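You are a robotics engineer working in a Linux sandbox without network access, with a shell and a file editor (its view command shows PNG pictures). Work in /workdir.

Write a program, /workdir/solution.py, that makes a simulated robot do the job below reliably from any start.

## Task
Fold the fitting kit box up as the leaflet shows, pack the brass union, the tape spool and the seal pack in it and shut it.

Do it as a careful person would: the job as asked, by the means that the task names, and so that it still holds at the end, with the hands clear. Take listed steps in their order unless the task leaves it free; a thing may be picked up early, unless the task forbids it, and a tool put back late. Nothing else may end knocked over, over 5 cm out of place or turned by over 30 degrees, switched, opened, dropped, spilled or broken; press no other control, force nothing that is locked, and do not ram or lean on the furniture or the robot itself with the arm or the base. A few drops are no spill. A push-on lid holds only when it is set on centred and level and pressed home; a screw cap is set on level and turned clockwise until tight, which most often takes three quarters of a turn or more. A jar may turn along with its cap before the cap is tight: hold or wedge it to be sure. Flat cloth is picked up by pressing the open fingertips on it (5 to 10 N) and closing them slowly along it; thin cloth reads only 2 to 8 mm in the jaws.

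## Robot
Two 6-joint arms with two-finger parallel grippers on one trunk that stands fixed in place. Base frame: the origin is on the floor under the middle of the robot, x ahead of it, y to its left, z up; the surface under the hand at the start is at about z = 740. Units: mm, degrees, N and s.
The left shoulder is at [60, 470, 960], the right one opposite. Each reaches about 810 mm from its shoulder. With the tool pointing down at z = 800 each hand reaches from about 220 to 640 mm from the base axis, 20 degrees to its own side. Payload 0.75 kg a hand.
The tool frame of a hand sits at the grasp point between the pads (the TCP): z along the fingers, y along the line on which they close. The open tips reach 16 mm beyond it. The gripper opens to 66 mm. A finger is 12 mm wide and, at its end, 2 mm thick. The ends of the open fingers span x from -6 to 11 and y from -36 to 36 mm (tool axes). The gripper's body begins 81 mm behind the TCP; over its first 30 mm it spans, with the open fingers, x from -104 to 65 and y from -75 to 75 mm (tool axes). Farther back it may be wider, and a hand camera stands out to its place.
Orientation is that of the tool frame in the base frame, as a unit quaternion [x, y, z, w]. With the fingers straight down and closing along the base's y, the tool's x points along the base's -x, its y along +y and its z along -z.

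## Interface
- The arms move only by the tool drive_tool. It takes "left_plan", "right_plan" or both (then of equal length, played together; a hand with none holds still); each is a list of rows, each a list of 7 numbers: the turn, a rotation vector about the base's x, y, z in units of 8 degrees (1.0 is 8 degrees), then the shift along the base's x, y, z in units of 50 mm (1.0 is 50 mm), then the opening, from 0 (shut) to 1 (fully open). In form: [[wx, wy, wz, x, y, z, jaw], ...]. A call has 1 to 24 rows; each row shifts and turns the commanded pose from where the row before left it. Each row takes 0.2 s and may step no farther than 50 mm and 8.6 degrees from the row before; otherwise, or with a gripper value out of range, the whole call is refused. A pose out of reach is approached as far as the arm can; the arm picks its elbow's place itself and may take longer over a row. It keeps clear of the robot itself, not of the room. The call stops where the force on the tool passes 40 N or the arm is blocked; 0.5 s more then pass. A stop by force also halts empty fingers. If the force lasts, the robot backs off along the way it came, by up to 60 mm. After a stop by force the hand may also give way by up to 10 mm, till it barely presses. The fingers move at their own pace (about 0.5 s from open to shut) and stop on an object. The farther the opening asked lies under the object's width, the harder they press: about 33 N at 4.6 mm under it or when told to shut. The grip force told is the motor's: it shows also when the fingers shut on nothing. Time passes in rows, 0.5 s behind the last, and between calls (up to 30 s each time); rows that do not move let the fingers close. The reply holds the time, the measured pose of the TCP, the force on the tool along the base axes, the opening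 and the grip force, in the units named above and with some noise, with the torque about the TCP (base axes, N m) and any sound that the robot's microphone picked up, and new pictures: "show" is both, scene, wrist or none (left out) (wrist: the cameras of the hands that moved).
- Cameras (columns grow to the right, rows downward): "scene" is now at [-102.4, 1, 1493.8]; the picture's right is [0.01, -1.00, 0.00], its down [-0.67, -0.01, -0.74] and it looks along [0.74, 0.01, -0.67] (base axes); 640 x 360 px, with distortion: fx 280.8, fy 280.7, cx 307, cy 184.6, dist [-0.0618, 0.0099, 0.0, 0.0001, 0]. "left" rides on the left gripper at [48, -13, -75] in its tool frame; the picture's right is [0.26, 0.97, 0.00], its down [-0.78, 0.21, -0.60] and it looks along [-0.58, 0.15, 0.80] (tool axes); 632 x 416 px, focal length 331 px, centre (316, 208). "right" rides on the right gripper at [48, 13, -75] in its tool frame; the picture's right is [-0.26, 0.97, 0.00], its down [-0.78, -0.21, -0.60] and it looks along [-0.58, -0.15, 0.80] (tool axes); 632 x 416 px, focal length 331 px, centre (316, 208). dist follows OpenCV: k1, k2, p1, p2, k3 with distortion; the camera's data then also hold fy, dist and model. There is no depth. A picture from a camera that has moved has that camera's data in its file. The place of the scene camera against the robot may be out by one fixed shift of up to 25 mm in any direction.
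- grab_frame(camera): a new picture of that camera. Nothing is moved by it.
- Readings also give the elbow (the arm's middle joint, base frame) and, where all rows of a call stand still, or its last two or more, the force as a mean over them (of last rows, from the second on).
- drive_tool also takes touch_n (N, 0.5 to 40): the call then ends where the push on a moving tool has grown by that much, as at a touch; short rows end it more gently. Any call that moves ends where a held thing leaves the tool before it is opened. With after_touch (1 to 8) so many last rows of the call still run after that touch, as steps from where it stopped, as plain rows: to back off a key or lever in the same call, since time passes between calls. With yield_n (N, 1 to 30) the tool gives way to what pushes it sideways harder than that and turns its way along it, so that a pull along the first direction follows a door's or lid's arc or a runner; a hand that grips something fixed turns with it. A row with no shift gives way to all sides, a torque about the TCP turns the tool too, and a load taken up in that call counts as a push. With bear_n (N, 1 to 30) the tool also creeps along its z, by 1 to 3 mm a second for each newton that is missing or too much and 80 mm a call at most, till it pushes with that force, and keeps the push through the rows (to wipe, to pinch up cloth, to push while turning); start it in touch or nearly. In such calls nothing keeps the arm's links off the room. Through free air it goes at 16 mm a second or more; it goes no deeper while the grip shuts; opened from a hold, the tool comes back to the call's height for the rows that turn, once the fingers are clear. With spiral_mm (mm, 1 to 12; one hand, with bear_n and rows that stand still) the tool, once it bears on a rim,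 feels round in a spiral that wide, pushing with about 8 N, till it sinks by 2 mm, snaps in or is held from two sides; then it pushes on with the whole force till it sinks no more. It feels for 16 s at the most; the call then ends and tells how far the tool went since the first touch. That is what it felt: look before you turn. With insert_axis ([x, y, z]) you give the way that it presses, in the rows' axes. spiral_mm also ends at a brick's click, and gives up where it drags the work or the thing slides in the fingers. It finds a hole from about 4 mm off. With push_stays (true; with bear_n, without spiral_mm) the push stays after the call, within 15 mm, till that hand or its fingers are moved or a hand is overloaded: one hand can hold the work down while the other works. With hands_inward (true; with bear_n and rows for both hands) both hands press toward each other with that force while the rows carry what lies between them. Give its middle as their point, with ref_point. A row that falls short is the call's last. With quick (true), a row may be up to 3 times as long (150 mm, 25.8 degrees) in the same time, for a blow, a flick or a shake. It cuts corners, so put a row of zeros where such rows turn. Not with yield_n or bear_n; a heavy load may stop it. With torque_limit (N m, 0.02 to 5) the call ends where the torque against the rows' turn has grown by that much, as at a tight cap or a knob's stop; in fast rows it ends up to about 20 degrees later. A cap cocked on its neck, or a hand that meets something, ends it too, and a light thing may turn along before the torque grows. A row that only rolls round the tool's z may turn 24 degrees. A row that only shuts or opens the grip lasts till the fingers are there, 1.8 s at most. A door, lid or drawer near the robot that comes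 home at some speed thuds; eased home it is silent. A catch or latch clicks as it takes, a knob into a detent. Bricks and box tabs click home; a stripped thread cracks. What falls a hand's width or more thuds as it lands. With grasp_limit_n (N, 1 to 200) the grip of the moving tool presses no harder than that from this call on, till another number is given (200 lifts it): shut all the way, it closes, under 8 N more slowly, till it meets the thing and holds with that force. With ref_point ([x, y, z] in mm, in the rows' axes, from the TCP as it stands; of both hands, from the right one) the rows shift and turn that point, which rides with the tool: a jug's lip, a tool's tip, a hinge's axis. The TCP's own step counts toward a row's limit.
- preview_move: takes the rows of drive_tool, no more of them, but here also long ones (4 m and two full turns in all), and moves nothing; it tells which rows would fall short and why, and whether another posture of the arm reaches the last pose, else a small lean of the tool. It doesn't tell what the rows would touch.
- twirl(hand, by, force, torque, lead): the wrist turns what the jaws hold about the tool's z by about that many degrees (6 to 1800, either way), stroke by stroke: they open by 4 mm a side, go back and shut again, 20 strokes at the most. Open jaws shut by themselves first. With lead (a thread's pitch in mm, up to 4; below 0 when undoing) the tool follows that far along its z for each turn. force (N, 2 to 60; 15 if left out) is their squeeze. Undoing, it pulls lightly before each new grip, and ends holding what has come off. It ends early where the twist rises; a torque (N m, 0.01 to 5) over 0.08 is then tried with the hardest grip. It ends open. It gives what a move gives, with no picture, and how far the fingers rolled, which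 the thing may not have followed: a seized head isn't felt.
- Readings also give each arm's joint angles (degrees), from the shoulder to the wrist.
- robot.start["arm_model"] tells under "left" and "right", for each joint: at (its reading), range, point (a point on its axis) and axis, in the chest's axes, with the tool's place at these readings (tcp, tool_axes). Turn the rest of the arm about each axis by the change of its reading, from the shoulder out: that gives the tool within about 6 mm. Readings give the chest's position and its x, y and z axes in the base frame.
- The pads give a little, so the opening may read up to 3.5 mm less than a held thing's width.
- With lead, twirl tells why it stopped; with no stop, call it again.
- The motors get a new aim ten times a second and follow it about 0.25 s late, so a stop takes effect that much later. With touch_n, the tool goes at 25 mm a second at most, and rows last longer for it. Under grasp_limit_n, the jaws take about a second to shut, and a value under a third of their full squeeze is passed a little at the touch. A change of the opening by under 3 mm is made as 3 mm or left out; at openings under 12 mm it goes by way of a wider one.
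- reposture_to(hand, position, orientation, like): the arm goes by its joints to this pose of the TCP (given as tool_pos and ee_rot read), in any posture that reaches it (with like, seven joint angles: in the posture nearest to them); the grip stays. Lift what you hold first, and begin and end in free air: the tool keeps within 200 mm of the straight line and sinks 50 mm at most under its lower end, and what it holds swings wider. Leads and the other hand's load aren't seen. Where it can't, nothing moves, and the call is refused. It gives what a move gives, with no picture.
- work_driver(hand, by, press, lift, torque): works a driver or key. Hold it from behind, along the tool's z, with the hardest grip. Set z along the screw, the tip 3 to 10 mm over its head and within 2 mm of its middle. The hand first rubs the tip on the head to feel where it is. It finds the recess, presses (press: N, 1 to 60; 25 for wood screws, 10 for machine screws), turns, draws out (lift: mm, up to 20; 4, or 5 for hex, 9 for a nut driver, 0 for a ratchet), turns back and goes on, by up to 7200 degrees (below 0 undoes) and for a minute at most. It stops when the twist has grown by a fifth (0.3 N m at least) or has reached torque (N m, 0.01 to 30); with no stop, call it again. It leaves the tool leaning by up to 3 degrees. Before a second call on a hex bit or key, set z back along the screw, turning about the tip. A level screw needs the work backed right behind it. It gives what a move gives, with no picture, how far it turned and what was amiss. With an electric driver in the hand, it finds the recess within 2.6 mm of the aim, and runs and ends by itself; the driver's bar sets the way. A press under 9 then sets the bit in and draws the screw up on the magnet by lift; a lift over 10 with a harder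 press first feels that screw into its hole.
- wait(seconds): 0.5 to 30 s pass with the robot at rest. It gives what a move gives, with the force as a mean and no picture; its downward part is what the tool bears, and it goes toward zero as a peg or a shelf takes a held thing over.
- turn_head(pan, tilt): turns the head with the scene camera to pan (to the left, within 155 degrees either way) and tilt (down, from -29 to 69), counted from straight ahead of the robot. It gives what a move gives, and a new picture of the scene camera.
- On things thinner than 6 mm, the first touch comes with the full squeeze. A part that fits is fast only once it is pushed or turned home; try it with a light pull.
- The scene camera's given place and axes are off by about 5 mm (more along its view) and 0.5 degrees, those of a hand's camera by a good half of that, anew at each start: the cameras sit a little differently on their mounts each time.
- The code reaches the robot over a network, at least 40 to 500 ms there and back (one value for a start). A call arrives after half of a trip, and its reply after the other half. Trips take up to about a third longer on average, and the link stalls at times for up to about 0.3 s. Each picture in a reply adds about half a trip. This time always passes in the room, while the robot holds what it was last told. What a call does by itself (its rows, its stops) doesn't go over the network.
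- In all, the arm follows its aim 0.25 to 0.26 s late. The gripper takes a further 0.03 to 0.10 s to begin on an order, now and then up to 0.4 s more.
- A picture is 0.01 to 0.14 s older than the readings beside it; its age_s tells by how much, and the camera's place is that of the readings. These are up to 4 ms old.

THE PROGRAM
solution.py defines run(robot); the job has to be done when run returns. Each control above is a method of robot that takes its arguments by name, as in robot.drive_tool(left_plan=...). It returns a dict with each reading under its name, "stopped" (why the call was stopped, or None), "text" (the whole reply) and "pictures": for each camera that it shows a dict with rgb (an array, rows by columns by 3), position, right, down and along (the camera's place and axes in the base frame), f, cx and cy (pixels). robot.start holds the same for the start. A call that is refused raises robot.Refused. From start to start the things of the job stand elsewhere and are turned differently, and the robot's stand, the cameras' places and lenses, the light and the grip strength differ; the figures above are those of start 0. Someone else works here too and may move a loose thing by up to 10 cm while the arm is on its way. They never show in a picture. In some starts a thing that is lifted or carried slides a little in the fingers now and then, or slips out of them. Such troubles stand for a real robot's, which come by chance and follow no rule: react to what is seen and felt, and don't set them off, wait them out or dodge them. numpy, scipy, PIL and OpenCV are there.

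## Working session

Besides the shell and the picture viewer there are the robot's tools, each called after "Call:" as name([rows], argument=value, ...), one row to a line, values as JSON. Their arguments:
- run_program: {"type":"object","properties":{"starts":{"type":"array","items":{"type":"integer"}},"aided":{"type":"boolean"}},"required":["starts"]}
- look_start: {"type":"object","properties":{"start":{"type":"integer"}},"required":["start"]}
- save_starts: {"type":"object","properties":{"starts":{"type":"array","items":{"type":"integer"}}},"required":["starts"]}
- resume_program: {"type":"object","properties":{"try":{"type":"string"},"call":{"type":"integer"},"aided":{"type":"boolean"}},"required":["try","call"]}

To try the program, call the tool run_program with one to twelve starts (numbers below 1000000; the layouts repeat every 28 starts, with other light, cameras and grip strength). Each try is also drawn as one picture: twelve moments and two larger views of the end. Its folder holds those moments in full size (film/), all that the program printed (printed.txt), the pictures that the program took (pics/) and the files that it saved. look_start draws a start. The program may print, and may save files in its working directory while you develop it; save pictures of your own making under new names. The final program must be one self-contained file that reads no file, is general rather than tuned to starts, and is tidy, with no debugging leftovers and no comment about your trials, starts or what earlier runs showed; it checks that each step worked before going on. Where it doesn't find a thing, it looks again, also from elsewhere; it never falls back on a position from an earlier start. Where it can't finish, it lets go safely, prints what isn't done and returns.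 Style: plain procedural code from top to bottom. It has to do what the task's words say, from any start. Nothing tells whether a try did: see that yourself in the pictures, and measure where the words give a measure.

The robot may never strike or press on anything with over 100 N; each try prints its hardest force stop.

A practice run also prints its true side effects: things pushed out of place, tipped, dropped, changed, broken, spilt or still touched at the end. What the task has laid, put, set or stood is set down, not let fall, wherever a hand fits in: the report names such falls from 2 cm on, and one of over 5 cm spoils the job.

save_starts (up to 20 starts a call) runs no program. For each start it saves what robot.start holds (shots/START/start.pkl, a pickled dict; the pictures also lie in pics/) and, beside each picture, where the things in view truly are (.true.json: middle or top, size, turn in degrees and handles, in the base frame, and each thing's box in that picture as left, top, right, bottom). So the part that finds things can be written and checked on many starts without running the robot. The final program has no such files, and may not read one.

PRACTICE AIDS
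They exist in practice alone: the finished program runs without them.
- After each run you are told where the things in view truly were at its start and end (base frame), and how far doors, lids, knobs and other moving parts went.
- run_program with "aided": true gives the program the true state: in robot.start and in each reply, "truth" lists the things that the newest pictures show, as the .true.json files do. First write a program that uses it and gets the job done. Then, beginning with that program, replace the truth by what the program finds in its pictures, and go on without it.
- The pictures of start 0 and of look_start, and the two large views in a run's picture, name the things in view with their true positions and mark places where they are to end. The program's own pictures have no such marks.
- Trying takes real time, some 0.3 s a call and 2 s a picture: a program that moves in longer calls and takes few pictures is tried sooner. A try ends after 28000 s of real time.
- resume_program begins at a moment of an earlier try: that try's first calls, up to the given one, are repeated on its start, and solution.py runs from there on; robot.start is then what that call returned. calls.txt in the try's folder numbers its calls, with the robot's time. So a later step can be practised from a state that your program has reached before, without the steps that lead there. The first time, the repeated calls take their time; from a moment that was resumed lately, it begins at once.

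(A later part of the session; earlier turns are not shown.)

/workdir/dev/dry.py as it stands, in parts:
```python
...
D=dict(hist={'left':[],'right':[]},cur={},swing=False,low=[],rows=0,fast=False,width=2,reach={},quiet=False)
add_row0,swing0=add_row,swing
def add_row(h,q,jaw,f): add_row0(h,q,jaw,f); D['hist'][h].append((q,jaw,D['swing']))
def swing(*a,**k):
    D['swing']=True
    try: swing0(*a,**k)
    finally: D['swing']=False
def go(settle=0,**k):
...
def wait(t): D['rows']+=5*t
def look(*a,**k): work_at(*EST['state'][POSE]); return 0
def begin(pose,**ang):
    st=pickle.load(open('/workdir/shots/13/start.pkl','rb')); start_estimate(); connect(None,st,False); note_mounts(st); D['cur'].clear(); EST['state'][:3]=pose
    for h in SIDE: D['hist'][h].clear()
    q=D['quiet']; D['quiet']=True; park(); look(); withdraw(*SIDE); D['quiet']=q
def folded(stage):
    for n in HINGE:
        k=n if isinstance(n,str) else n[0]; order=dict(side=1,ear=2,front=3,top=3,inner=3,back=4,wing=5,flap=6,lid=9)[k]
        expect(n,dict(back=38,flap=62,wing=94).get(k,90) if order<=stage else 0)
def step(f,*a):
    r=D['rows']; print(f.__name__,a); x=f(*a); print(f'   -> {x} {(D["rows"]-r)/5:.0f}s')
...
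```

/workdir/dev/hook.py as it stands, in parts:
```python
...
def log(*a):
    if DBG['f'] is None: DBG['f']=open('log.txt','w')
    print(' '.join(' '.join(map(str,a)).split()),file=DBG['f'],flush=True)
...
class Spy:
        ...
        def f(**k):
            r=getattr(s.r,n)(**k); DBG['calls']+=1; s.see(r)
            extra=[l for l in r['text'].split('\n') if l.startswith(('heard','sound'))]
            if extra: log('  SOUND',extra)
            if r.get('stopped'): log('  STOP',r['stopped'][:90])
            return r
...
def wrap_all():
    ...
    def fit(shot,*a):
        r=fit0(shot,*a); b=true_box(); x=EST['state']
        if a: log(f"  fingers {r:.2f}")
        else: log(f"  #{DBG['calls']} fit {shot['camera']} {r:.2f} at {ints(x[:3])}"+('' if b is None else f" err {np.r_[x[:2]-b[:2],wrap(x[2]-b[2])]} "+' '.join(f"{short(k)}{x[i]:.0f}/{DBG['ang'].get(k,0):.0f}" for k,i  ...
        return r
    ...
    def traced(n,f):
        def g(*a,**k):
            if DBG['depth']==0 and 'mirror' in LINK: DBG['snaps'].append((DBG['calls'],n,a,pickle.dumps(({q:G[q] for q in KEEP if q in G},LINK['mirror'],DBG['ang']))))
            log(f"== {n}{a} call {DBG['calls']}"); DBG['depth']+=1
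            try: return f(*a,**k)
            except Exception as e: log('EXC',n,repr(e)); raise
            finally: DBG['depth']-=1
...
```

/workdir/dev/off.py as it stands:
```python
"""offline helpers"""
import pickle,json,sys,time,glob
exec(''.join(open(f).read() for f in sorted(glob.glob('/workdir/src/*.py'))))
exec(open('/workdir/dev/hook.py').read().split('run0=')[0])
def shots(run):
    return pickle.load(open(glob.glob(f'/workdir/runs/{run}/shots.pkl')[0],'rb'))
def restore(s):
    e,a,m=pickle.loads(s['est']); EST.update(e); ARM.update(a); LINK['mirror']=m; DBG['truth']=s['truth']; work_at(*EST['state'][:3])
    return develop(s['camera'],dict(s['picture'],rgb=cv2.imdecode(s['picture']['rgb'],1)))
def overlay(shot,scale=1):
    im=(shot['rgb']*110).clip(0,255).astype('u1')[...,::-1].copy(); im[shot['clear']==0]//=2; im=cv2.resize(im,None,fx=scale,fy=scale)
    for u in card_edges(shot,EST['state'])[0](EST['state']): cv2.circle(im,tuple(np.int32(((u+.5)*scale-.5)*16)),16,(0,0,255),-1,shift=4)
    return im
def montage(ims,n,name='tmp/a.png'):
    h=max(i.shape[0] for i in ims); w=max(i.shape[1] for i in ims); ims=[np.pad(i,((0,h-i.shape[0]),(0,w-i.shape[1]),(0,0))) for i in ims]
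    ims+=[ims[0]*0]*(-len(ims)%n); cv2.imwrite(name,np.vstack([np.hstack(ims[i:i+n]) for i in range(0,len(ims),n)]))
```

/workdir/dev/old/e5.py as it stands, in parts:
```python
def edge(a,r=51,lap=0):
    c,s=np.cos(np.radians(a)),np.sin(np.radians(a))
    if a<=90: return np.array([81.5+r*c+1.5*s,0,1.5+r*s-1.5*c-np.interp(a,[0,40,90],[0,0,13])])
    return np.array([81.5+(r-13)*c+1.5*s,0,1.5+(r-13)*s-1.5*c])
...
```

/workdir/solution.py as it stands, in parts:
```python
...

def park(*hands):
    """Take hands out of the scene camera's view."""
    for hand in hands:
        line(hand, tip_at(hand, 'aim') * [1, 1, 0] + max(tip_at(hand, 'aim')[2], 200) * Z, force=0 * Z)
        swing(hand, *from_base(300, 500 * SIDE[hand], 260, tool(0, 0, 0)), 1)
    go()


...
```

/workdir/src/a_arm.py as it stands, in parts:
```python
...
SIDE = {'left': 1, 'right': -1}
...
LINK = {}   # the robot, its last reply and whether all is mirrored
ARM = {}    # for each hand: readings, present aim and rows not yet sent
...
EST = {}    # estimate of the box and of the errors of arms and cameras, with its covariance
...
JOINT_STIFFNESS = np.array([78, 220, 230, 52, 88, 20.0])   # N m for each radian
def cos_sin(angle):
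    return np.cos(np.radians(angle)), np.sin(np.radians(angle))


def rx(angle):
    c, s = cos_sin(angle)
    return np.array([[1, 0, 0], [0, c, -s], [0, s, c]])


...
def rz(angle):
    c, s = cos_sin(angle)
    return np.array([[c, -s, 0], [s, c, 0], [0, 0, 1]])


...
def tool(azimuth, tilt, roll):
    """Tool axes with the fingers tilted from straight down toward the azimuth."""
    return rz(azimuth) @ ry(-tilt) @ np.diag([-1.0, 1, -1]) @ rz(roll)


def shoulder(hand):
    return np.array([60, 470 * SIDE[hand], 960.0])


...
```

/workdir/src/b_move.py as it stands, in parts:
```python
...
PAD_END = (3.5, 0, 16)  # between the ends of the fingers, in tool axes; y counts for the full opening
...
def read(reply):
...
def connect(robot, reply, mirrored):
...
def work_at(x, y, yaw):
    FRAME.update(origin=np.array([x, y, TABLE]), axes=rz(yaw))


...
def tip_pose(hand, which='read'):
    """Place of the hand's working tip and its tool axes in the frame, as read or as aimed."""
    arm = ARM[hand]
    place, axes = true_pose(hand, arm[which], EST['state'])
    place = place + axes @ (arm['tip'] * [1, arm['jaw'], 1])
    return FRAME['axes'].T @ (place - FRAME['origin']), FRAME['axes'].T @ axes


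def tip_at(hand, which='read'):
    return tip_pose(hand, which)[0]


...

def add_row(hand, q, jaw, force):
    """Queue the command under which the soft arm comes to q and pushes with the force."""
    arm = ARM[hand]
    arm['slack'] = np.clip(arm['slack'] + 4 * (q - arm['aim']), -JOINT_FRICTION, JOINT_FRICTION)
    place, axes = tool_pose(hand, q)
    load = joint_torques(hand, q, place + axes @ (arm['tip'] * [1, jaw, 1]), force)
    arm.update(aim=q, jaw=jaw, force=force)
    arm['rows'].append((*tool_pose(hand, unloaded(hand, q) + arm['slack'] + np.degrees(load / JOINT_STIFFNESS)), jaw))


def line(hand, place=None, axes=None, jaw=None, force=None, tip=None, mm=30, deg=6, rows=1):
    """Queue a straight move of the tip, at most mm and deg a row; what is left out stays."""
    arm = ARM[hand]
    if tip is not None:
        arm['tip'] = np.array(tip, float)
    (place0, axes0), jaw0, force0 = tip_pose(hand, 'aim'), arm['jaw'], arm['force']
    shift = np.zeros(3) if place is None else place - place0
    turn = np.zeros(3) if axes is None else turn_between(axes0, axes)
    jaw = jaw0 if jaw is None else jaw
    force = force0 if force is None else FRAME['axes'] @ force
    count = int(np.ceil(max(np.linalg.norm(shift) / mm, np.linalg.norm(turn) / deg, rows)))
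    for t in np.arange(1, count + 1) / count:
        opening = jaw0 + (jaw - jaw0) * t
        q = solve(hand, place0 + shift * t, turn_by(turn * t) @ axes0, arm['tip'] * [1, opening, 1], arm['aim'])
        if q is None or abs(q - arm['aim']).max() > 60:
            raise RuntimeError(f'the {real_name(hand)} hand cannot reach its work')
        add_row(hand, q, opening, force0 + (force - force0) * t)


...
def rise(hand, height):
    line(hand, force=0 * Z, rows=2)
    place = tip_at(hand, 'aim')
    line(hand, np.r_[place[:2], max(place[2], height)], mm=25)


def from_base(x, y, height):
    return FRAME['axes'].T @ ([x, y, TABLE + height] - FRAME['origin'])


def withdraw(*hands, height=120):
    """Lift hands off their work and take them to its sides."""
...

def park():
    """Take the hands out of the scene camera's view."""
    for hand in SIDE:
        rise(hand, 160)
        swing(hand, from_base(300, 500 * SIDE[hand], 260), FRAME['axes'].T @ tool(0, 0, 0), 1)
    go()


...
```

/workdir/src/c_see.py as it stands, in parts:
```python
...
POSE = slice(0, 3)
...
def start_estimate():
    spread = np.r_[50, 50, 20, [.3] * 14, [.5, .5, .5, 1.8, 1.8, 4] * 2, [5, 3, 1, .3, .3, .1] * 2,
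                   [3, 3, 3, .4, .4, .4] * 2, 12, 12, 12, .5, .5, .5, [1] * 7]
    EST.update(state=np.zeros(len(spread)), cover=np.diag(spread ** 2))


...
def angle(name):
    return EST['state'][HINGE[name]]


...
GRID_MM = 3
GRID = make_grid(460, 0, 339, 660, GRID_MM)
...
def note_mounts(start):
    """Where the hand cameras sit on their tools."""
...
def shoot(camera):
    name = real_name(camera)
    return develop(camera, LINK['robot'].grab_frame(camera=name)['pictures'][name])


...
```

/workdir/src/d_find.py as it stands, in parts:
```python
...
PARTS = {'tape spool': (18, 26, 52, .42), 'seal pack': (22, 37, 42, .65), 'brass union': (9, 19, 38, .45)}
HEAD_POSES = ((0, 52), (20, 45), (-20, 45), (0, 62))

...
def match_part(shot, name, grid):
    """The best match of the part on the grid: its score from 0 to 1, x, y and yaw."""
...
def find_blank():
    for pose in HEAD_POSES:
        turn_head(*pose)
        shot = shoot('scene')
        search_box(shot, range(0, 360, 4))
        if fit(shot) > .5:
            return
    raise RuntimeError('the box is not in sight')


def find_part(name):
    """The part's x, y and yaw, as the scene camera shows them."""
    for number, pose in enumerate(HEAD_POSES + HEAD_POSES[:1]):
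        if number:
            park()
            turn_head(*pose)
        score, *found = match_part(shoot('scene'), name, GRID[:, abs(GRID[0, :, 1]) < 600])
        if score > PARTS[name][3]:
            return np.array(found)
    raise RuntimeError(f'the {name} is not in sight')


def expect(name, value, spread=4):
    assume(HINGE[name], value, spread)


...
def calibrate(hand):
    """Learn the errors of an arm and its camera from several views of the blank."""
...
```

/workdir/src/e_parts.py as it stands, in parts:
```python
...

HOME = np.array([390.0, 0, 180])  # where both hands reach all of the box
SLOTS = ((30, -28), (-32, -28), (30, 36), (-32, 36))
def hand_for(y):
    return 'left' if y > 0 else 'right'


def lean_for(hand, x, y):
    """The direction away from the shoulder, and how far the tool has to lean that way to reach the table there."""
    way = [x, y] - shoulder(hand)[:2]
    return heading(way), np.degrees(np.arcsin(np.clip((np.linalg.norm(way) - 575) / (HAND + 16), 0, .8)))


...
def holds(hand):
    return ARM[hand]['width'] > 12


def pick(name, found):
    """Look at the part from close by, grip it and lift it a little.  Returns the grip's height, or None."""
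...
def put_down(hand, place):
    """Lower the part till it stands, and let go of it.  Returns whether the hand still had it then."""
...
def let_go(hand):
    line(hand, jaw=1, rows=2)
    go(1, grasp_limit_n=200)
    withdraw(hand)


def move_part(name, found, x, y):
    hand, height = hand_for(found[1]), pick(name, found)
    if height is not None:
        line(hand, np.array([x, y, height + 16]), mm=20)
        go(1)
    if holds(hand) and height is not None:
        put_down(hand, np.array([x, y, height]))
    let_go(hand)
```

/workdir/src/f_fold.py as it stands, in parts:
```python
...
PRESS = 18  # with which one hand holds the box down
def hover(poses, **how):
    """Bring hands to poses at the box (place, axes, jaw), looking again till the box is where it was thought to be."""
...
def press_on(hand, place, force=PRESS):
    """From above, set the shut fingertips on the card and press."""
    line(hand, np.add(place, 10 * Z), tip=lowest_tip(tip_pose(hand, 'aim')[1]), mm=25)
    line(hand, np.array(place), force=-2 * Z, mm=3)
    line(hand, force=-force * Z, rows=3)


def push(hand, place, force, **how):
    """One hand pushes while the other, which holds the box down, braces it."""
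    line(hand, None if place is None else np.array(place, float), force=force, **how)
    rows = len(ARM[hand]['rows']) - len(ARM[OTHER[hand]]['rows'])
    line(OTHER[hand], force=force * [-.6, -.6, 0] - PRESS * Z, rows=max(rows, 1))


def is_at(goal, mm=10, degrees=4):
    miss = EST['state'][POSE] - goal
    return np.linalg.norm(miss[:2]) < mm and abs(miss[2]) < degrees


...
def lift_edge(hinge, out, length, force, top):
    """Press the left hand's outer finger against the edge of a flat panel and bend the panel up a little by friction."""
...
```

```bash
cd /workdir; for r in 038 040 042; do echo "== $r"; cut -c1-170 runs/${r}_start13/printed.txt | tail -22; done; echo; cut -c1-190 runs/047_start13/printed.txt | tail -24; echo; cut -c1-220 runs/051_start13/printed.txt
```

```text
== 038
[392.8 -10.  740. ]
ear -1 1 -25
#52 grip r:[-99.4 113.9 29.2] e[-1 0 -2] r[0 0 0] F[8 3 2] g2 ls=90
#54 bent r:[-64. 42.9 29.8] e[0 -0 -1] r[0 0 1] F[15 12 1] g2 ls=89
#56 free ls=90
#58 held lbe=90
#60 cracked l:[ 1.5 -143.8 82.3] e[1 15 8] r[2 1 -0] F[-1 -4 -4] g66 iw=10 wt=17 fw=40
#61 let go iw=0 wt=5 fw=13
#63 upright l:[ 1.1 -78.9 83.9] e[1 4 0] r[0 -0 -0] F[-0 1 4] g56 wt=10 iw=4 fw=88
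#64 t40 l:[ 1.9 -56.3 78.8] e[2 1 -5] r[-1 -0 -0] F[7 -11 4] g55 wt=34 iw=13 fw=91
#65 t90 l:[ 1. -43.3 46.7] e[1 -2 -7] r[-1 -0 -0] F[5 -6 7] g56 wt=90 iw=12
#67 eased l:[ -1.4 -55.8 77.3] e[-1 2 -1] r[-0 0 -0] F[-5 6 -6] g56 wt=65 iw=3 fw=78 rfe=90
#68 f0 l:[ -2.5 -44. 50.2] e[-2 -1 -4] r[-0 -0 -0] F[4 -8 11] g54 wt=93 iw=13 fw=79 rfe=90 rs=90
STOP stopped in row 4 (left hand): the held thing left the tool; the commanded pose is now the measured one
#69 f30 l:[ -2.7 -47.9 34.5] e[0 0 0] r[0 0 0] F[-1 0 0] g41 iw=49 wt=80 fw=85 lfe=89 rfe=89 ls=91
#70 f60 l:[ -2.2 -58.2 23.5] e[-2 -0 -1] r[0 0 0] F[4 -6 3] g27 fw=89 iw=54 wt=97
STOP stopped in row 2 (left hand): the held thing left the tool; the commanded pose is now the measured one
#71 f70 l:[ -1.9 -62.7 21.7] e[0 0 0] r[0 0 0] F[1 -1 0] g21 iw=62
#72 f80 l:[ -1.7 -65.7 21.2] e[-2 3 1] r[1 0 0] F[4 -6 3] g20 iw=63
#73 f90 l:[ -2. -68.8 21.4] e[-2 5 2] r[1 0 0] F[5 -7 1] g20
#74 pinched l:[ -1.9 -72.1 21.3] e[-2 2 2] r[1 0 0] F[5 -9 3] g20 iw=64 wt=96
#75 open l:[ 1. -65.1 22.7] e[1 9 3] r[1 1 -0] F[-8 17 -3] g28 box[-0 -2 1] 0 t0
== 040
#79 start l:[ 1.8 -64. 24.9] e[1 5 1] r[1 0 0] F[-7 14 -4] g27 wt=97 fw=89 iw=63 rbe=89 lbe=90 rs=91 ls=91
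#81 pinched l:[ 0.2 -85.5 13.9] e[0 -1 -0] r[-0 -0 0] F[-3 5 1] g20 iw=80 fw=90 wt=83
#82 rocked 17 l:[ -0.3 -84.7 11.9] e[-0 -2 -2] r[-0 0 0] F[-7 11 -1] g14 iw=109 wt=70
#84 pinched l:[ -2. -83.9 12.2] e[-2 0 -2] r[0 0 0] F[-7 13 -4] g8 iw=110
#85 rocked 0 l:[ -2. -81.2 12.1] e[-2 2 -2] r[1 1 0] F[-9 14 -5] g8
#86 open l:[ -0.9 -91.5 12.9] e[-1 -1 -1] r[-0 0 0] F[6 -10 3] g26 iw=109
== 042
#86 start l:[ -0. -92.5 12.8] e[-1 -2 -1] r[-0 0 0] F[6 -10 2] g26 fw=90 iw=109 wt=70 rbe=89 lbe=90 rs=91 ls=91
#88 pinched l:[ 1.4 -78.7 16.7] e[1 0 -3] r[0 0 -0] F[-7 12 -0] g8 iw=110 wt=70
13.5
#89 F5 l:[ 1.2 -78.7 16.6] e[1 0 -1] r[0 0 -0] F[0 3 6] g8
#90 F10 l:[ 1.2 -78.7 16.5] e[1 0 -1] r[0 0 -0] F[-1 4 10] g8 iw=109 wt=71
TEXT ['heard: click, click']
#91 F15 l:[ 1.2 -78.6 15.6] e[1 0 -2] r[0 0 -0] F[0 1 17] g9 iw=100 wt=80
#92 F20 l:[ 1.5 -78.6 12.1] e[1 0 -6] r[0 -0 -0] F[1 -0 16] g9
#93 F25 l:[ 1.9 -78.7 7.6] e[2 0 -10] r[0 -0 -0] F[-3 5 17] g9
#94 off l:[ 2.2 -78.5 7.3] e[0 0 -0] r[0 -0 0] F[-3 1 7] g8
#95 open l:[ 2.5 -79.2 5.8] e[1 -0 -2] r[-0 -0 0] F[0 0 3] g27 iw=99
#96 up l:[ 2.1 -79.2 66.9] e[0 -0 -5] r[-0 -0 0] F[-0 -1 -4] g27
#97 touch l:[ 0. -77.5 54.8] e[0 -1 -1] r[0 -0 -0] F[-2 1 7] g0
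#98 F8 l:[ -0.1 -76.8 54.4] e[-0 0 0] r[0 0 0] F[-1 2 14] g0 wt=82 iw=97 fw=90
#99 F16 l:[ -0.4 -76.7 53.3] e[-0 0 -1] r[1 0 0] F[-1 -0 24] g0 wt=89 iw=90
#100 F24 l:[ -0.4 -76.6 53.2] e[-0 0 -1] r[1 0 0] F[-4 5 33] g0 wt=90 iw=89
#101 free fw=89

#101 start rbe=89 lbe=89 wt=90 rs=91 ls=91 fw=89 iw=89
#104 tray l:[ 1.1 -79.9 8.2] e[1 -2 -4] r[0 -0 0] F[1 -1 3] g8 box[-0 -2 1] 0 t0 iw=90
#106 tipped l:[ 1.6 -87.6 12.1] e[2 -1 -4] r[-0 -0 -0] F[-0 2 3] g8 box[2 -23 56] -1 t39 bw=-3 lid=-1
#107 behind r:[ -0.4 173.3 181. ] e[-0 2 -1] r[0 0 0] F[2 0 -4] g0 box[2 -23 56] -1 t39
#108 down l:[ -3.1 -80.5 8.1] e[-3 -2 -4] r[-0 -0 0] F[0 -3 22] g8 r:[ -0.3 149.3 133.1] e[-0 3 -4] r[0 -0 -1] F[8 2 3] g0 box[-2 -3 4] 0 t2 fw=90 lid=11 bw=52
#109 upright r:[ -0.1 84.1 149.1] e[-0 1 -2] r[0 -0 -0] F[7 3 3] g0 box[-2 -3 3] 0 t1 lid=10 bw=81
#111 free r:[ 0.5 362.4 196.7] e[0 2 -3] r[-0 -0 -0] F[-1 2 -5] g0 box[-3 -1 1] 0 t0 bw=37 lid=-0
#112 grip r:[107.9 204.3 111.4] e[-1 3 -5] r[0 -0 -1] F[1 1 0] g2 lid=2 bw=41
#113 bent r:[ 57.8 146.1 154.8] e[3 1 -2] r[1 0 1] F[12 7 3] g2 rw=132 fl=-13
#115 free fl=-1 rw=78 bw=37 lid=-2
#116 grip r:[-109.6 202.8 117.9] e[-1 2 1] r[-0 0 -0] F[4 2 4] g2 lw=17 lid=3
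#117 bent r:[-56.1 175.3 142.9] e[-2 4 -0] r[-0 0 -1] F[-11 -3 -1] g2 lw=133 fl=-10
#119 free fl=-1 lw=79 lid=0
#120 grip r:[ 1.4 245.5 155.9] e[1 1 -3] r[-0 -0 -0] F[2 1 3] g2 fl=1
#121 bent r:[ 0.1 264.9 53.3] e[0 3 -2] r[-0 1 -0] F[7 7 4] g2 fl=138 bw=11
#123 free fl=82

#140 start wt=90 iw=90 fw=90 fl=62 ls=91 rs=90 lw=95 rw=94 lbe=89 rbe=89
#141 behind l:[ -1. -86.4 40.1] e[-1 -1 -2] r[0 -0 0] F[5 -6 4] g66 r:[ 1. 242.5 91.8] e[1 0 -1] r[-0 -1 0] F[-6 2 -6] g0 bw=38
#142 upright l:[ 0.6 -84.8 39.4] e[1 0 -3] r[0 -0 -0] F[4 -5 4] g66 r:[ 1.7 81.4 153. ] e[2 -2 1] r[-0 -0 -0] F[8 4 4] g0 lid=7 bw=87
#143 l17 l:[ 0.4 -84.2 39.3] e[0 1 -3] r[0 -0 -0] F[2 -6 2] g66 r:[ 1.1 58.5 126.6] e[1 -2 1] r[-0 -1 -0] F[1 3 -2] g6 box[-0 8 17] -0 t11 lid=16 bw=90 lbe=90 rbe=90
#144 l29 l:[ 0.3 -84.1 39.1] e[0 1 -3] r[0 -0 0] F[3 -7 2] g66 r:[ -0. 53.9 104.1] e[-0 -1 -0] r[-0 -0 -0] F[8 8 3] g32 box[-2 3 7] -0 t4 fw=90 lid=33
#145 l38 l:[ 0.3 -84. 39. ] e[0 1 -3] r[0 -0 -0] F[2 -5 5] g66 r:[-0.4 49.6 96. ] e[-0 2 -2] r[-0 -0 -0] F[7 7 2] g51 box[-2 3 5] -0 t2 lid=42
#146 l47 l:[ 0.3 -83.9 39. ] e[0 1 -3] r[0 -0 0] F[1 -4 2] g66 r:[-1. 44. 89.4] e[-1 3 -3] r[0 -0 -1] F[8 7 3] g66 box[-3 2 4] -0 t2 lid=51
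#147 l62 l:[ 0.6 -83.9 38.9] e[1 1 -3] r[0 -0 -0] F[3 -4 3] g66 r:[-0.9 34.9 77.2] e[-1 3 -3] r[0 -0 -0] F[8 7 3] g66 box[-2 1 1] -0 t0 lid=65
#148 ready l:[ 0.9 -84. 116.2] e[1 -2 -4] r[0 -0 -0] F[6 -6 1] g66 r:[ 4.9 27.2 77.4] e[5 -5 -3] r[0 -1 -0] F[-3 -1 5] g66 box[4 -6 1] -1 t0 fw=89
#149 u0.5 l:[ 0.6 -73.6 91.1] e[1 -1 -5] r[-0 -0 -0] F[4 -9 5] g66 r:[ 3.7 27. 75.1] e[4 -3 -3] r[-0 -1 -0] F[10 10 2] g66 box[3 -7 1] 0 t0 fl=85 bw=86 lid=75
#150 u1.0 l:[ 2.3 -65.2 80.9] e[2 1 -3] r[1 -0 -0] F[5 -12 2] g66 r:[ 1. 24. 75.7] e[1 -5 0] r[-0 -0 -1] F[6 8 2] g66 box[1 -8 1] 0 t0 fl=123 bw=87 lid=72
#151 in l:[ 6.4 -68.2 55.3] e[6 6 -1] r[1 -0 -1] F[1 -3 6] g66 r:[ 2.1 17.9 70.7] e[2 -8 6] r[-1 0 -1] F[6 7 6] g66 box[2 -9 1] -1 t0 bw=90 lid=74
```

```bash
cd /workdir; cat >> src/f_fold.py <<'E'


def across(tilt):
    """Tool axes of the left hand with its jaws across the front wall."""
    return tool(90, tilt, -90)


INNER_FINGER, OUTER_FINGER = (3.5, 33 * np.sign(across(0)[1, 1]), 16), (3.5, -33 * np.sign(across(0)[1, 1]), 16)


def raise_front():
    """Stand up the front wall and bend its top over.  Returns whether the wall came up."""
    if angle('front') < 8:
        lift_edge(np.array([0, -81.5, 0]), -Y, 106.9, 9, 44)
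        expect('front', 13, 6)
        expect('top', 4)
        look('left', 'scene')
    line('left', np.array([0, -215, 60]), across(35), jaw=0, tip=INNER_FINGER)
    line('left', np.array([0, -195, 10]), across(50))
    line('left', np.array([0, -170, 10]), mm=15)
    for bend in range(20, 91, 10):
        c, s = cos_sin(bend)
        push('left', (0, -83 - 82 * c, 1.5 + 82 * s), 2.5 * (s * Y + c * Z), mm=20)
    push('left', None, 2.5 * Y, jaw=.85, rows=7)
    for bend in range(10, 91, 10):
        (c, s), arm = cos_sin(bend), np.interp(bend, [0, 40], [33, 40])
        push('left', (0, -81.5 + arm * s - 1.5 * c, 52.5 + arm * c + 1.5 * s), 6 * (c * Y - s * Z),
             axes=across(50 - bend / 9), mm=8)
    go()
    wait(3)
    push('left', (0, -58, 78), 0 * Z, mm=8)
    go()


def roll_inner_wall():
    """With one finger behind the front wall, the other one turns the inner wall down into the box."""
    for bend in range(0, 91, 10):
        (c, s), tilt = cos_sin(bend), np.interp(bend, [0, 30, 60, 90], [40, 25, 12, 0])
        y = -74.7 + 33 * c + 1.5 * s
        push('left', (0, y - 1, 52.5 - 33 * s + 1.5 * c), -5 * c * Z, axes=across(tilt),
             jaw=(y + 83) / cos_sin(tilt)[0] / 66, mm=6)
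        if bend in (0, 30, 60, 90):
            go(1)


def pinch_inner_wall():
    """Pinch both walls low down and rock them, so that the tabs ride over the floor.  Returns whether they lie together."""
    line('left', tip=OUTER_FINGER)
    for _ in range(4):
        push('left', (0, -84, 14), 0 * Z, jaw=min(ARM['left']['width'] + 8, 34) / 66, axes=across(0), rows=3)
        go(1)
        squeeze('left')
        if ARM['left']['width'] < 10.5:
            break
        rock = .8 * np.degrees(np.arctan((ARM['left']['width'] - 8) / 38))
        push('left', (0, -83, 14), 0 * Z, axes=across(rock), deg=2, grip=0)
        go(1)
    together = 5 < ARM['left']['width'] < 10.5
    push('left', (0, -90, 14), 0 * Z, jaw=.4, axes=across(0), rows=5)
    go(1)
    return together


def lock_tabs():
    """Slide down the lightly pinched walls, then press on their top.  Returns whether the tabs were heard to click."""
    line('left', np.array([0, -79, 20]), tip=PAD_END, rows=3)
    line('left', jaw=0, rows=5)
    heard = go(2, grasp_limit_n=14)
    for force in (10, 15, 20, 25):
        line('left', np.array([0, -79, 18]), force=-force * Z, rows=2)
        heard += go(1)
        if tip_at('left')[2] < 9:
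            break
    line('left', tip_at('left'), force=0 * Z, rows=2)
    line('left', jaw=.4, rows=3)
    go(1, grasp_limit_n=200)
    rise('left', 72)
    swing('left', (0, -77, 75), tool(90, 0, 180), 0)
    line('left', np.array([0, -77, 55]), mm=5)
    line('left', force=-22 * Z, rows=5)
    return 'click' in heard + go(2)


def fold_front():
    holder = np.array([0, 30, 3])
    hover({'left': ((0, -165, 80), across(10), 1), 'right': (holder + 110 * Z, tool(-90, 27, 180), 0)})
    press_on('right', holder)
    go()
    raise_front()
    roll_inner_wall()
    locked = pinch_inner_wall() and lock_tabs()
    withdraw(*SIDE)
    for name in ('front', 'top', 'inner'):
        expect(name, 90, 1)
    look('scene', moved=8)
    return locked


def lid_axes(bend):
    """Along and across a panel that is bent up by this much about an axis along x."""
    c, s = cos_sin(bend)
    return np.array([0, c, s]), np.array([0, -s, c])


def axes_from(z, x):
    return np.array([x, np.cross(z, x), z]).T


BACK_HINGE = np.array([0, 81.5, 1.5])


def tip_tray(pitch, **how):
    """The left hand, which grips the front wall, tips the box about its front edge."""
    line('left', [0, -83, min(pitch, 4)] + rx(pitch) @ [0, 5, 12], rx(pitch) @ across(0), **how)


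def grip_tray():
    hover({'left': ((0, -78, 85), across(0), 1)})
    line('left', jaw=.6)
    tip_tray(0, mm=15)
    line('left', jaw=0, rows=3)
    go(1)
    if 5 < ARM['left']['width'] < 11:
        return True
    line('left', jaw=.6, rows=2)
    withdraw('left')
    return False


def raise_back():
    """Tip the box so that the right hand gets under the lid, then set it down and push the lid upright."""
    def under(pitch, bend):
        along, inward = lid_axes(bend)
        return -83 * Y + rx(pitch) @ (BACK_HINGE + 150 * along - 2 * inward + 83 * Y)

    swing('right', (0, 330, 260), tool(-90, 60, 90), 0)
    line('right', np.array([0, 370, 170]), tool(-90, 80, 90))
    go()
    for pitch in range(5, 41, 5):
        tip_tray(pitch, force=0 * Z)
    go()
    line('right', under(40, -9))
    go()
    for pitch in range(35, -1, -5):
        tip_tray(pitch)
        line('right', under(pitch, np.interp(pitch, [0, 40], [65, -9])), mm=99)
    line('left', force=-PRESS * Z, rows=2)
    go()
    for bend in (73, 80, 86, 90):
        line('right', under(0, bend), force=1.5 * lid_axes(bend)[1])
    go()
    wait(8)
    for bend in (75, 60, 45, 30):
        line('right', under(0, bend), force=0 * Z)
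    line('right', under(0, 30) + [0, 130, 30])
    line('right', np.array([0, 360, 200]), tool(-90, 55, 90), jaw=1)
    go()
    expect('back', 38)
    expect('lid', 0, 2)
    look('scene', moved=5, hinges=['back'])
    return angle('back') > 30


def lid_slope():
    """The angle under which the middle of the lid is seen from the back wall's hinge."""
    return angle('back') + .7 * angle('lid')


def fold_wing(m):
    """Grip a wing from the lid's end and bend it over."""
    name, (c, s) = ('wing', m), cos_sin(15)

    def grip(bend, slope, depth=166):
        along, inward = lid_axes(slope)
        out = m * X * cos_sin(bend)[0] + inward * cos_sin(bend)[1]
        return BACK_HINGE + 77 * m * X + depth * along + 32 * out, axes_from(-c * along - s * out, c * out - s * along)

    first, raised = (0, 60) if m > 0 else (20, 50)
    hover({'right': (grip(0, lid_slope() + 2, 275)[0], grip(first, lid_slope() + 2)[1], 1)})
    slope = lid_slope() + 2
    line('right', grip(angle(name), slope)[0], mm=25)
    line('right', jaw=0, rows=3)
    go(1)
    gripped = ARM['right']['width'] > 1
    if gripped:
        for bend in np.linspace(max(first, angle(name)), 135, 18)[1:]:
            line('right', *grip(bend, np.interp(bend, [0, 60], [slope, raised])), deg=8.5)
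        go()
        wait(8)
        for t in np.linspace(0, 1, 7)[1:]:
            line('right', *grip(135 - 54 * t, raised + (slope - raised) * t), deg=10)
        expect(name, 78, 6)
    line('right', jaw=.4, rows=3)
    line('right', tip_at('right', 'aim') + 110 * lid_axes(slope)[0], mm=25)
    go()
    return gripped


def crease_wing(m):
    """Pinch wing and lid together from both sides of their crease, so that the wing stays turned in."""
    c, s = cos_sin(15)

    def pinch(bend, slope, depth=163, back=0):
        (along, inward), (half_c, half_s) = lid_axes(slope), cos_sin(bend / 2)
        middle = half_c * inward - half_s * m * X
        return (BACK_HINGE + 77 * m * X + depth * along + middle * (31 * half_s - 1.5 * half_c - back),
                axes_from(s * middle - c * along, -c * middle - s * along), (62 * half_c + 3 * half_s) / 66)

    hover({'right': (*pinch(78, lid_slope(), 270, 8)[:2], 1)})
    slope = lid_slope()
    line('right', *pinch(78, slope, 163, 8)[:2], tip=(-1.5, 0, 16), mm=25)
    line('right', *pinch(78, slope), rows=2)
    line('right', *pinch(83, 62), mm=15)
    for bend in np.linspace(83, 165, 10)[1:]:
        line('right', *pinch(bend, 62), rows=2)
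    go(1)
    pinched = ARM['right']['width'] > 4
    wait(8)
    for bend in np.linspace(165, 85, 6)[1:]:
        line('right', *pinch(bend, 62))
    line('right', *pinch(85, slope, 163, 8)[:2], jaw=1)
    line('right', pinch(85, slope, 270, 8)[0], mm=25)
    go()
    expect(('wing', m), 94)
    return pinched


def fold_flap():
    def grip(bend, slope, reach=22):
        out = lid_axes(slope + bend)[0]
        return BACK_HINGE + 204 * lid_axes(slope)[0] + reach * out, axes_from(-out, X)

    hover({'right': (*grip(angle('flap'), lid_slope(), 75), 1)})
    slope, first = lid_slope(), angle('flap')
    line('right', *grip(first, slope), mm=25)
    line('right', jaw=0, rows=3)
    go(1)
    gripped, last = ARM['right']['width'] > 1, first
    if gripped:
        for bend in np.linspace(first, 108, 16)[1:]:
            line('right', *grip(bend, slope), deg=8.5)
        go()
        wait(9)
        for last in np.linspace(108, 65, 7)[1:]:
            line('right', *grip(last, slope), deg=8.5)
        expect('flap', 62, 6)
    line('right', jaw=.4, rows=3)
    line('right', *grip(last, slope, 75), mm=25)
    go()
    return gripped
E
cat > src/g_shut.py <<'E'


# ---------------------------------------------------------------- packing and shutting

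def pack(name, slots):
    """Take a part from the table and set it down in a free place in the box."""
    look('scene')
    found = find_part(name)
    hand = hand_for(found[1])
    if lean_for(hand, *found[:2])[1] > 5:
        move_aside(name)
        return False
    height = pick(name, found)
    if height is None:
        let_go(hand)
        return False
    look('scene')
    slot = min(slots, key=lambda slot: np.linalg.norm(np.r_[slot, 0] - from_base(*shoulder(hand)[:2], 0)))
    axes, over = tool(90 * SIDE[hand], 0, 0), height + (75 if hand == 'left' else 200)
    rise(hand, over)
    line(hand, np.r_[slot[0], -150 if hand == 'left' else 220, over], axes)
    line(hand, np.r_[slot, height + 75])
    go(2)
    lag = (tip_at(hand, 'aim') - tip_at(hand)) * [1, 1, 0]
    placed = holds(hand) and put_down(hand, np.r_[slot, height + 3] + lag)
    if placed:
        slots.remove(slot)
    rise(hand, 100 if hand == 'left' else 200)
    let_go(hand)
    return placed


def behind_lid(tilt):
    return tool(-90, tilt, 90)


def on_lid(back, bend, reach):
    """A point on the outside of the lid, and the direction in which to push there."""
    along, inward = lid_axes(back + bend)
    return BACK_HINGE + 51 * lid_axes(back)[0] + reach * along - 1.5 * inward, inward


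def straddle(bend, force, brace):
    """One finger of the right hand pushes the lid down, the other one keeps the back wall upright."""
    place, inward = on_lid(90, bend, 57)
    line('right', place, behind_lid(np.degrees(np.arccos((83 - place[1]) / 66))), force=force * inward - brace * Y,
         mm=99, deg=99)


def shut_lid():
    brace = tool(90, 50, 180)
    hover({'left': ((0, -120, 110), brace, 1), 'right': ((0, 350, 220), behind_lid(60), 0)})
    slope, flap = lid_slope(), angle('flap')
    line('left', np.array([0, -100, 44]))
    line('left', np.array([0, -85, 42]), force=.5 * Y, mm=5)
    line('right', on_lid(slope - 14, 0, 134)[0] + 60 * Y, behind_lid(78), tip=(3.5, -33 * np.sign(behind_lid(0)[1, 1]), 16))
    line('right', on_lid(slope - 8, 0, 134)[0])
    go()
    for back in np.linspace(slope, 90, 7):
        place, inward = on_lid(back, 0, np.interp(back, [slope, 90], [134, 100]))
        line('right', place, force=1.5 * inward, mm=20)
    line('left', force=1.5 * Y, rows=6)
    go()
    for bend in range(5, 63, 3):
        reach = np.interp(bend, [0, 30], [100, 57])
        (place, inward), force = on_lid(90, bend, reach), np.interp(bend, [0, 16, 40], [150, 260, 200]) / reach
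        line('right', place, behind_lid(np.interp(bend, [0, 30, 45, 62], [78, 45, 37, 31])),
             jaw=np.interp(bend, [14, 45], [0, 1]), force=force * inward, mm=99, deg=99)
        line('left', force=-force * inward[1] * Y)
        if bend in (17, 29, 38, 47, 62):
            go(1)

    def on_flap(bend, flap, off=0):
        along, inward = lid_axes(90 + bend + flap)
        return on_lid(90, bend, 153)[0] + 1.5 * lid_axes(90 + bend)[1] + 26 * along - inward * (1.5 + off + 5 * abs(brace[:, 0] @ inward)), inward

    line('left', np.array([0, -125, 60]), force=0 * Y)
    line('left', np.array([0, -120, 125]))
    line('left', on_flap(62, flap, 10)[0])
    straddle(62, 3, 0)
    go(1)
    for t in np.linspace(0, 1, 11):
        (place, inward), force = on_flap(62 + 6 * t, flap + (108 - flap) * t), min(2.5 * t, 1) * 6
        line('left', place, force=force * inward, mm=99)
        straddle(62 + 6 * t, 3 * (1 - t), force * inward[1])
    go(1)
    for t in np.linspace(0, 1, 6)[1:]:
        place, inward = on_flap(68 + 11 * t, 108 - 8 * t)
        line('left', place, force=6 * inward - Z, mm=99)
        straddle(68 + 11 * t, 3 * t, 6 * inward[1])
    go(1)
    for bend in (76, 79, 82):
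        straddle(bend, 8, 5)
    go(1)
    line('left', force=0 * Y, rows=2)
    straddle(82, 8, 0)
    line('left', np.array([0, -110, 75]))
    line('left', np.array([0, -170, 130]))
    go(1)
    for bend in (85, 88, 90):
        straddle(bend, 10, 0)
    go(2)
    wait(5)
    straddle(90, 0, 0)
    line('right', tip_at('right', 'aim') + [0, 20, 20])
    withdraw(*SIDE)
    for name in ('back', 'lid', 'flap'):
        expect(name, 90)
    look('scene', moved=8)
    return True
E
python3 - <<'E'
s=open('/workdir/src/b_move.py').read()
s=s.replace('''def add_row(hand, q, jaw, force):''','''def add_row(hand, q, jaw, force, grip=None):''')
s=s.replace('''arm['slack'] + np.degrees(load / JOINT_STIFFNESS)), jaw))''','''arm['slack'] + np.degrees(load / JOINT_STIFFNESS)),
                        jaw if grip is None else grip))''')
s=s.replace("tip=None, mm=30, deg=6, rows=1):","tip=None, mm=30, deg=6, rows=1, grip=None):")
s=s.replace("add_row(hand, q, opening, force0 + (force - force0) * t)","add_row(hand, q, opening, force0 + (force - force0) * t, grip)")
open('/workdir/src/b_move.py','w').write(s)
s=open('/workdir/src/f_fold.py').read()
s=s.replace('''        squeeze('left')
''','''        push('left', None, 0 * Z, jaw=max(ARM['left']['width'] - 8, 8) / 66, grip=0, rows=3)
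        go(1)
''')
open('/workdir/src/f_fold.py','w').write(s)
s=open('/workdir/dev/dry.py').read()
s=s.replace("def add_row(h,q,jaw,f): add_row0(h,q,jaw,f)","def add_row(h,q,jaw,f,g=None): add_row0(h,q,jaw,f,g)")
open('/workdir/dev/dry.py','w').write(s)
E
cat > tmp/d1.py <<'E'
def whole_job(pose):
    begin(pose); step(fold_side,1); step(fold_side,-1)
    for e in (-1,1):
      for m in (1,-1): step(fold_ear,m,e)
    D['width']=8; step(fold_front); step(grip_tray); step(raise_back)
    for m in (1,-1): step(fold_wing,m); step(crease_wing,m)
    step(fold_flap); line('left',jaw=.5); withdraw(*SIDE); step(shut_lid)
E
python3 dev/dry.py "exec(open('tmp/d1.py').read()); whole_job(HOME); L=np.vstack(D['low']); print(L.min(0),L.max(0))" | grep -v '^   ->' | paste -s | sed 's/\t */ | /g'
```

```text
fold_side (1,) | fold_side:935 hands 20 | withdraw:311 hands 25 | fold_side (-1,) | fold_side:935 hands 16 | withdraw:311 hands 17 | fold_ear (1, -1) | fold_ear (-1, -1) | fold_ear (1, 1) | fold_ear (-1, 1) | fold_front () | roll_inner_wall:1020 hands 12 | pinch_inner_wall:1028 hands 9 | pinch_inner_wall:1030 hands 10 | pinch_inner_wall:1038 hands 11 | lock_tabs:1046 hands 11 | lock_tabs:1049 hands 12 | lock_tabs:1049 hands 12 | lock_tabs:1049 hands 12 | lock_tabs:1049 hands 12 | lock_tabs:1054 hands 12 | lock_tabs:1059 hands 12 | withdraw:311 hands 21 | grip_tray () | raise_back () | fold_wing (1,) | crease_wing (1,) | fold_wing (-1,) | crease_wing (-1,) | fold_flap () | withdraw:316 box 2 | shut_lid () | withdraw:316 box 0 | [ 235.4 -445.1  739.7] [544.8 329.  772. ]
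```

```bash
cd /workdir; sed -i 's/holder = np.array(\[0, 30, 3\])/holder = np.array([0, 38, 3])/' src/f_fold.py; cat > tmp/d2.py <<'E'
D['quiet']=True
def ext(n):
    L=np.vstack(D['low']+[[[390,0,740]]]); D['low'].clear(); print(n,L.min(0)[:2],L.max(0)[:2])
jobs=[(0,fold_side,1),(0,fold_side,-1)]+[(1,fold_ear,m,e) for e in (-1,1) for m in (1,-1)]+[(2,fold_front),(3,lambda:(grip_tray(),raise_back())),(4,lambda:(grip_tray(),fold_wing(1),crease_wing(1))),(4,lambda:(grip_tray(),fold_wing(-1),crease_wing(-1))),(5,lambda:(grip_tray(),fold_flap())),(6,shut_lid)]
D['width']=8
for st,f,*a in jobs:
    begin(HOME); folded(st); D['low'].clear(); D['fast']=False; f(*a); ext(f'{f.__name__}{a}')
    D['fast']=True; o='     '
    for k,stp in ((0,5),(1,5),(2,3)):
        for sg in (-1,1):
            for i in range(1,14):
                p=HOME.copy(); p[k]+=sg*stp*i
                try: begin(p); folded(st); f(*a)
                except RuntimeError: break
            o+=f"{'xyw'[k]}{sg*stp*(i-1):+d} "
    print(o)
E
time python3 dev/dry.py "exec(open('tmp/d2.py').read())" | paste - -
```

```text
fold_side[1] [235.4 -52.7] [449.6  38. ]	     x-60 x+60 y-60 y+60 w-33 w+12 
fold_side[-1] [328.7 -52.7] [544.8  46.5]	     x-60 x+10 y-15 y+60 w-3 w+36 
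fold_ear[1, -1] [ 262.4 -127.7] [399.6 131.2]	     x-60 x+60 y-60 y+60 w-30 w+36 
fold_ear[-1, -1] [ 378.7 -127.7] [519.2 131.9]	     x-60 x+25 y-25 y+60 w-12 w+36 
fold_ear[1, 1] [ 261.  -130.7] [401.3 127.7]	     x-60 x+60 y-60 y+60 w-36 w+30 
fold_ear[-1, 1] [ 380.4 -128. ] [520.  127.7]	     x-60 x+25 y-60 y+25 w-36 w+12 
fold_front[] [365.5 -62.2] [410.5 329. ]	     x-60 x+60 y-60 y+60 w-30 w+27 
<lambda>[] [ 365.5 -378.9] [410.5 110.3]	     x-60 x+60 y-60 y+60 w-27 w+24 
<lambda>[] [381.3   0. ] [399.  104.2]	     x-55 x+60 y-60 y+60 w-3 w+36 
<lambda>[] [381.3   0. ] [399.  104.2]	     x-25 x+60 y-60 y+60 w-3 w+12 
<lambda>[] [381.3   0. ] [399.  104.2]	     x-60 x+60 y-60 y+50 w-30 w+33 
shut_lid[] [ 363.  -445.1] [417.  255.4]	     x-60 x+60 y-60 y+60 w-24 w+24 
real	2m53.810s
user	2m52.585s
sys	0m0.834s
```

```bash
cd /workdir; python3 - <<'E'
s=open('src/e_parts.py').read()
s=s.replace("HOME = np.array([390.0, 0, 180])","HOME = np.array([385.0, 5, 184])")
s=s[:s.index('def move_part')]+'''def first_pose():
    """Where the blank lies for its near side wall: far enough out that there is table in front of that wall."""
    return np.r_[np.clip(EST['state'][0], HOME[0], 455), HOME[1:]]


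def room_to_work():
    """For each point of the grid, its distance from where the blank and the hands will pass."""
    taken = (abs(GRID[..., 0] - HOME[0]) < 50) & (abs(GRID[..., 1] + 20) < 370)
    for pose in np.r_[np.linspace(EST['state'][POSE], first_pose(), 8), [HOME]]:
        local = (GRID[..., :2] - pose[:2]) @ rz(pose[2])[:2, :2]
        taken |= (abs(local - [0, 69]) < [133, 260]).all(2)
    return GRID_MM * cv2.distanceTransform(np.uint8(~taken), cv2.DIST_L2, 5)


def move_aside(name):
    """Move the part if it is in the way or hard to reach.  Returns whether it could be left where it was."""
    found, room = find_part(name), room_to_work()
    hand, distance = hand_for(found[1]), np.linalg.norm(GRID[..., :2] - found[:2], axis=2)
    if room.flat[distance.argmin()] > PARTS[name][1] + 12 and lean_for(hand, *found[:2])[1] < 3:
        return True
    free = (room > 65) & (GRID[..., 0] > 350) & (GRID[..., 0] < 540) & (abs(GRID[..., 1] - 390 * SIDE[hand]) < 130)
    shot = shoot('scene')
    for other in PARTS:
        score, x, y, _ = match_part(shot, other, BENCH)
        if other != name and score > PARTS[other][3]:
            free &= np.linalg.norm(GRID[..., :2] - [x, y], axis=2) > 100
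    x, y, _ = GRID.reshape(-1, 3)[np.where(free, distance, np.inf).argmin()]
    height = pick(name, found)
    if height is not None:
        line(hand, tip_at(hand, 'aim') + 17 * Z)
        line(hand, np.array([x, y, height + 33]), mm=20)
        put_down(hand, np.array([x, y, height]))
    let_go(hand)
    return False
'''
s=s.replace('''    go(1, grasp_limit_n=200)
    withdraw(hand)
''','''    go(1, grasp_limit_n=200)
    park(hand)
''')
open('src/e_parts.py','w').write(s)
s=open('src/b_move.py').read()
s=s.replace('''def park():
    """Take the hands out of the scene camera's view."""
    for hand in SIDE:''','''def park(*hands):
    """Take hands out of the scene camera's view."""
    for hand in hands:''')
open('src/b_move.py','w').write(s)
s=open('src/d_find.py').read()
s=s.replace("            park()\n","            park(*SIDE)\n").replace("GRID[:, abs(GRID[0, :, 1]) < 600])","BENCH)")
s=s.replace("HEAD_POSES = ","BENCH = GRID[:, abs(GRID[0, :, 1]) < 600]\nHEAD_POSES = ")
s=s.replace("            fit(shot)\n    withdraw(hand)\n","            fit(shot)\n    park(hand)\n")
open('src/d_find.py','w').write(s)
s=open('dev/dry.py').read().replace("park();","park(*SIDE);")
open('dev/dry.py','w').write(s)
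s=open('src/f_fold.py').read()
s=s.replace('''def raise_back():
''','''def centre_tray():
    """Slide the gripped box back to where both hands reach it, and press it on the table."""
    if not is_at(HOME, 8, 2.5):
        place, axes = tip_pose('left')
        line('left', force=0 * Z, rows=2)
        work_at(*HOME)
        line('left', place + 2 * Z, axes, mm=8, deg=2)
        go(2)
        look('scene', moved=8)
        line('left', *tip_pose('left'))
    line('left', force=-PRESS * Z, rows=2)
    go()


def raise_back():
''')
open('src/f_fold.py','w').write(s)
E
cat > src/h_run.py <<'E'


# ---------------------------------------------------------------- the job

def until_done(what, step, *arguments, tries=3):
    LINK['doing'] = what
    for _ in range(tries):
        if step(*arguments):
            return
    raise RuntimeError('it failed each time')


def get_ready(robot):
    reply = robot.start
    for mirrored in (False, True):
        start_estimate()
        connect(robot, reply, mirrored)
        note_mounts(robot.start)
        park(*SIDE)
        find_blank()
        reply = LINK['reply']
        if abs(EST['state'][2] - 180) <= 90:
            break
    for hand in SIDE:
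        calibrate(hand)
    look('scene')


def clear_the_way():
    for name in PARTS:
        until_done(f'moving the {name} out of the way', move_aside, name, tries=5)


def fold_tray():
    until_done('laying the blank straight', drag_blank, first_pose())
    for m in (1, -1):
        until_done('folding the sides up', fold_side, m)
        until_done('laying the blank straight', drag_blank, HOME)
    for e in (-1, 1):
        for m in (1, -1):
            until_done('folding the ears in', fold_ear, m, e)
            until_done('laying the blank straight', drag_blank, HOME)
    until_done('folding the front wall', fold_front, tries=1)


def fold_lid():
    until_done('gripping the box', grip_tray)
    centre_tray()
    until_done('folding the back wall up', raise_back)
    for m in (1, -1):
        centre_tray()
        until_done('folding the wings in', fold_wing, m)
        until_done('folding the wings in', crease_wing, m)
    centre_tray()
    until_done('folding the flap in', fold_flap)
    line('left', jaw=.6, force=0 * Z, rows=3)
    withdraw(*SIDE, height=230)
    park(*SIDE)


def pack_parts():
    slots = list(SLOTS)
    for name in PARTS:
        until_done(f'packing the {name}', pack, name, slots, tries=5)


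def run(robot):
    get_ready(robot)
    clear_the_way()
    fold_tray()
    fold_lid()
    pack_parts()
    until_done('shutting the lid', shut_lid)
E
sed -i "s/^TRACE=.*/TRACE='get_ready move_aside drag_blank fold_side fold_ear fold_front grip_tray centre_tray raise_back fold_wing crease_wing fold_flap pack shut_lid'.split()/" dev/hook.py
python3 - <<'E'
s=open('/workdir/dev/hook.py').read()
s=s.replace("            try: return f(*a,**k)\n","            try: r=f(*a,**k); log('   ->',r); return r\n")
open('/workdir/dev/hook.py','w').write(s)
E
python3 dev/build.py
```

```text
(no output)
```

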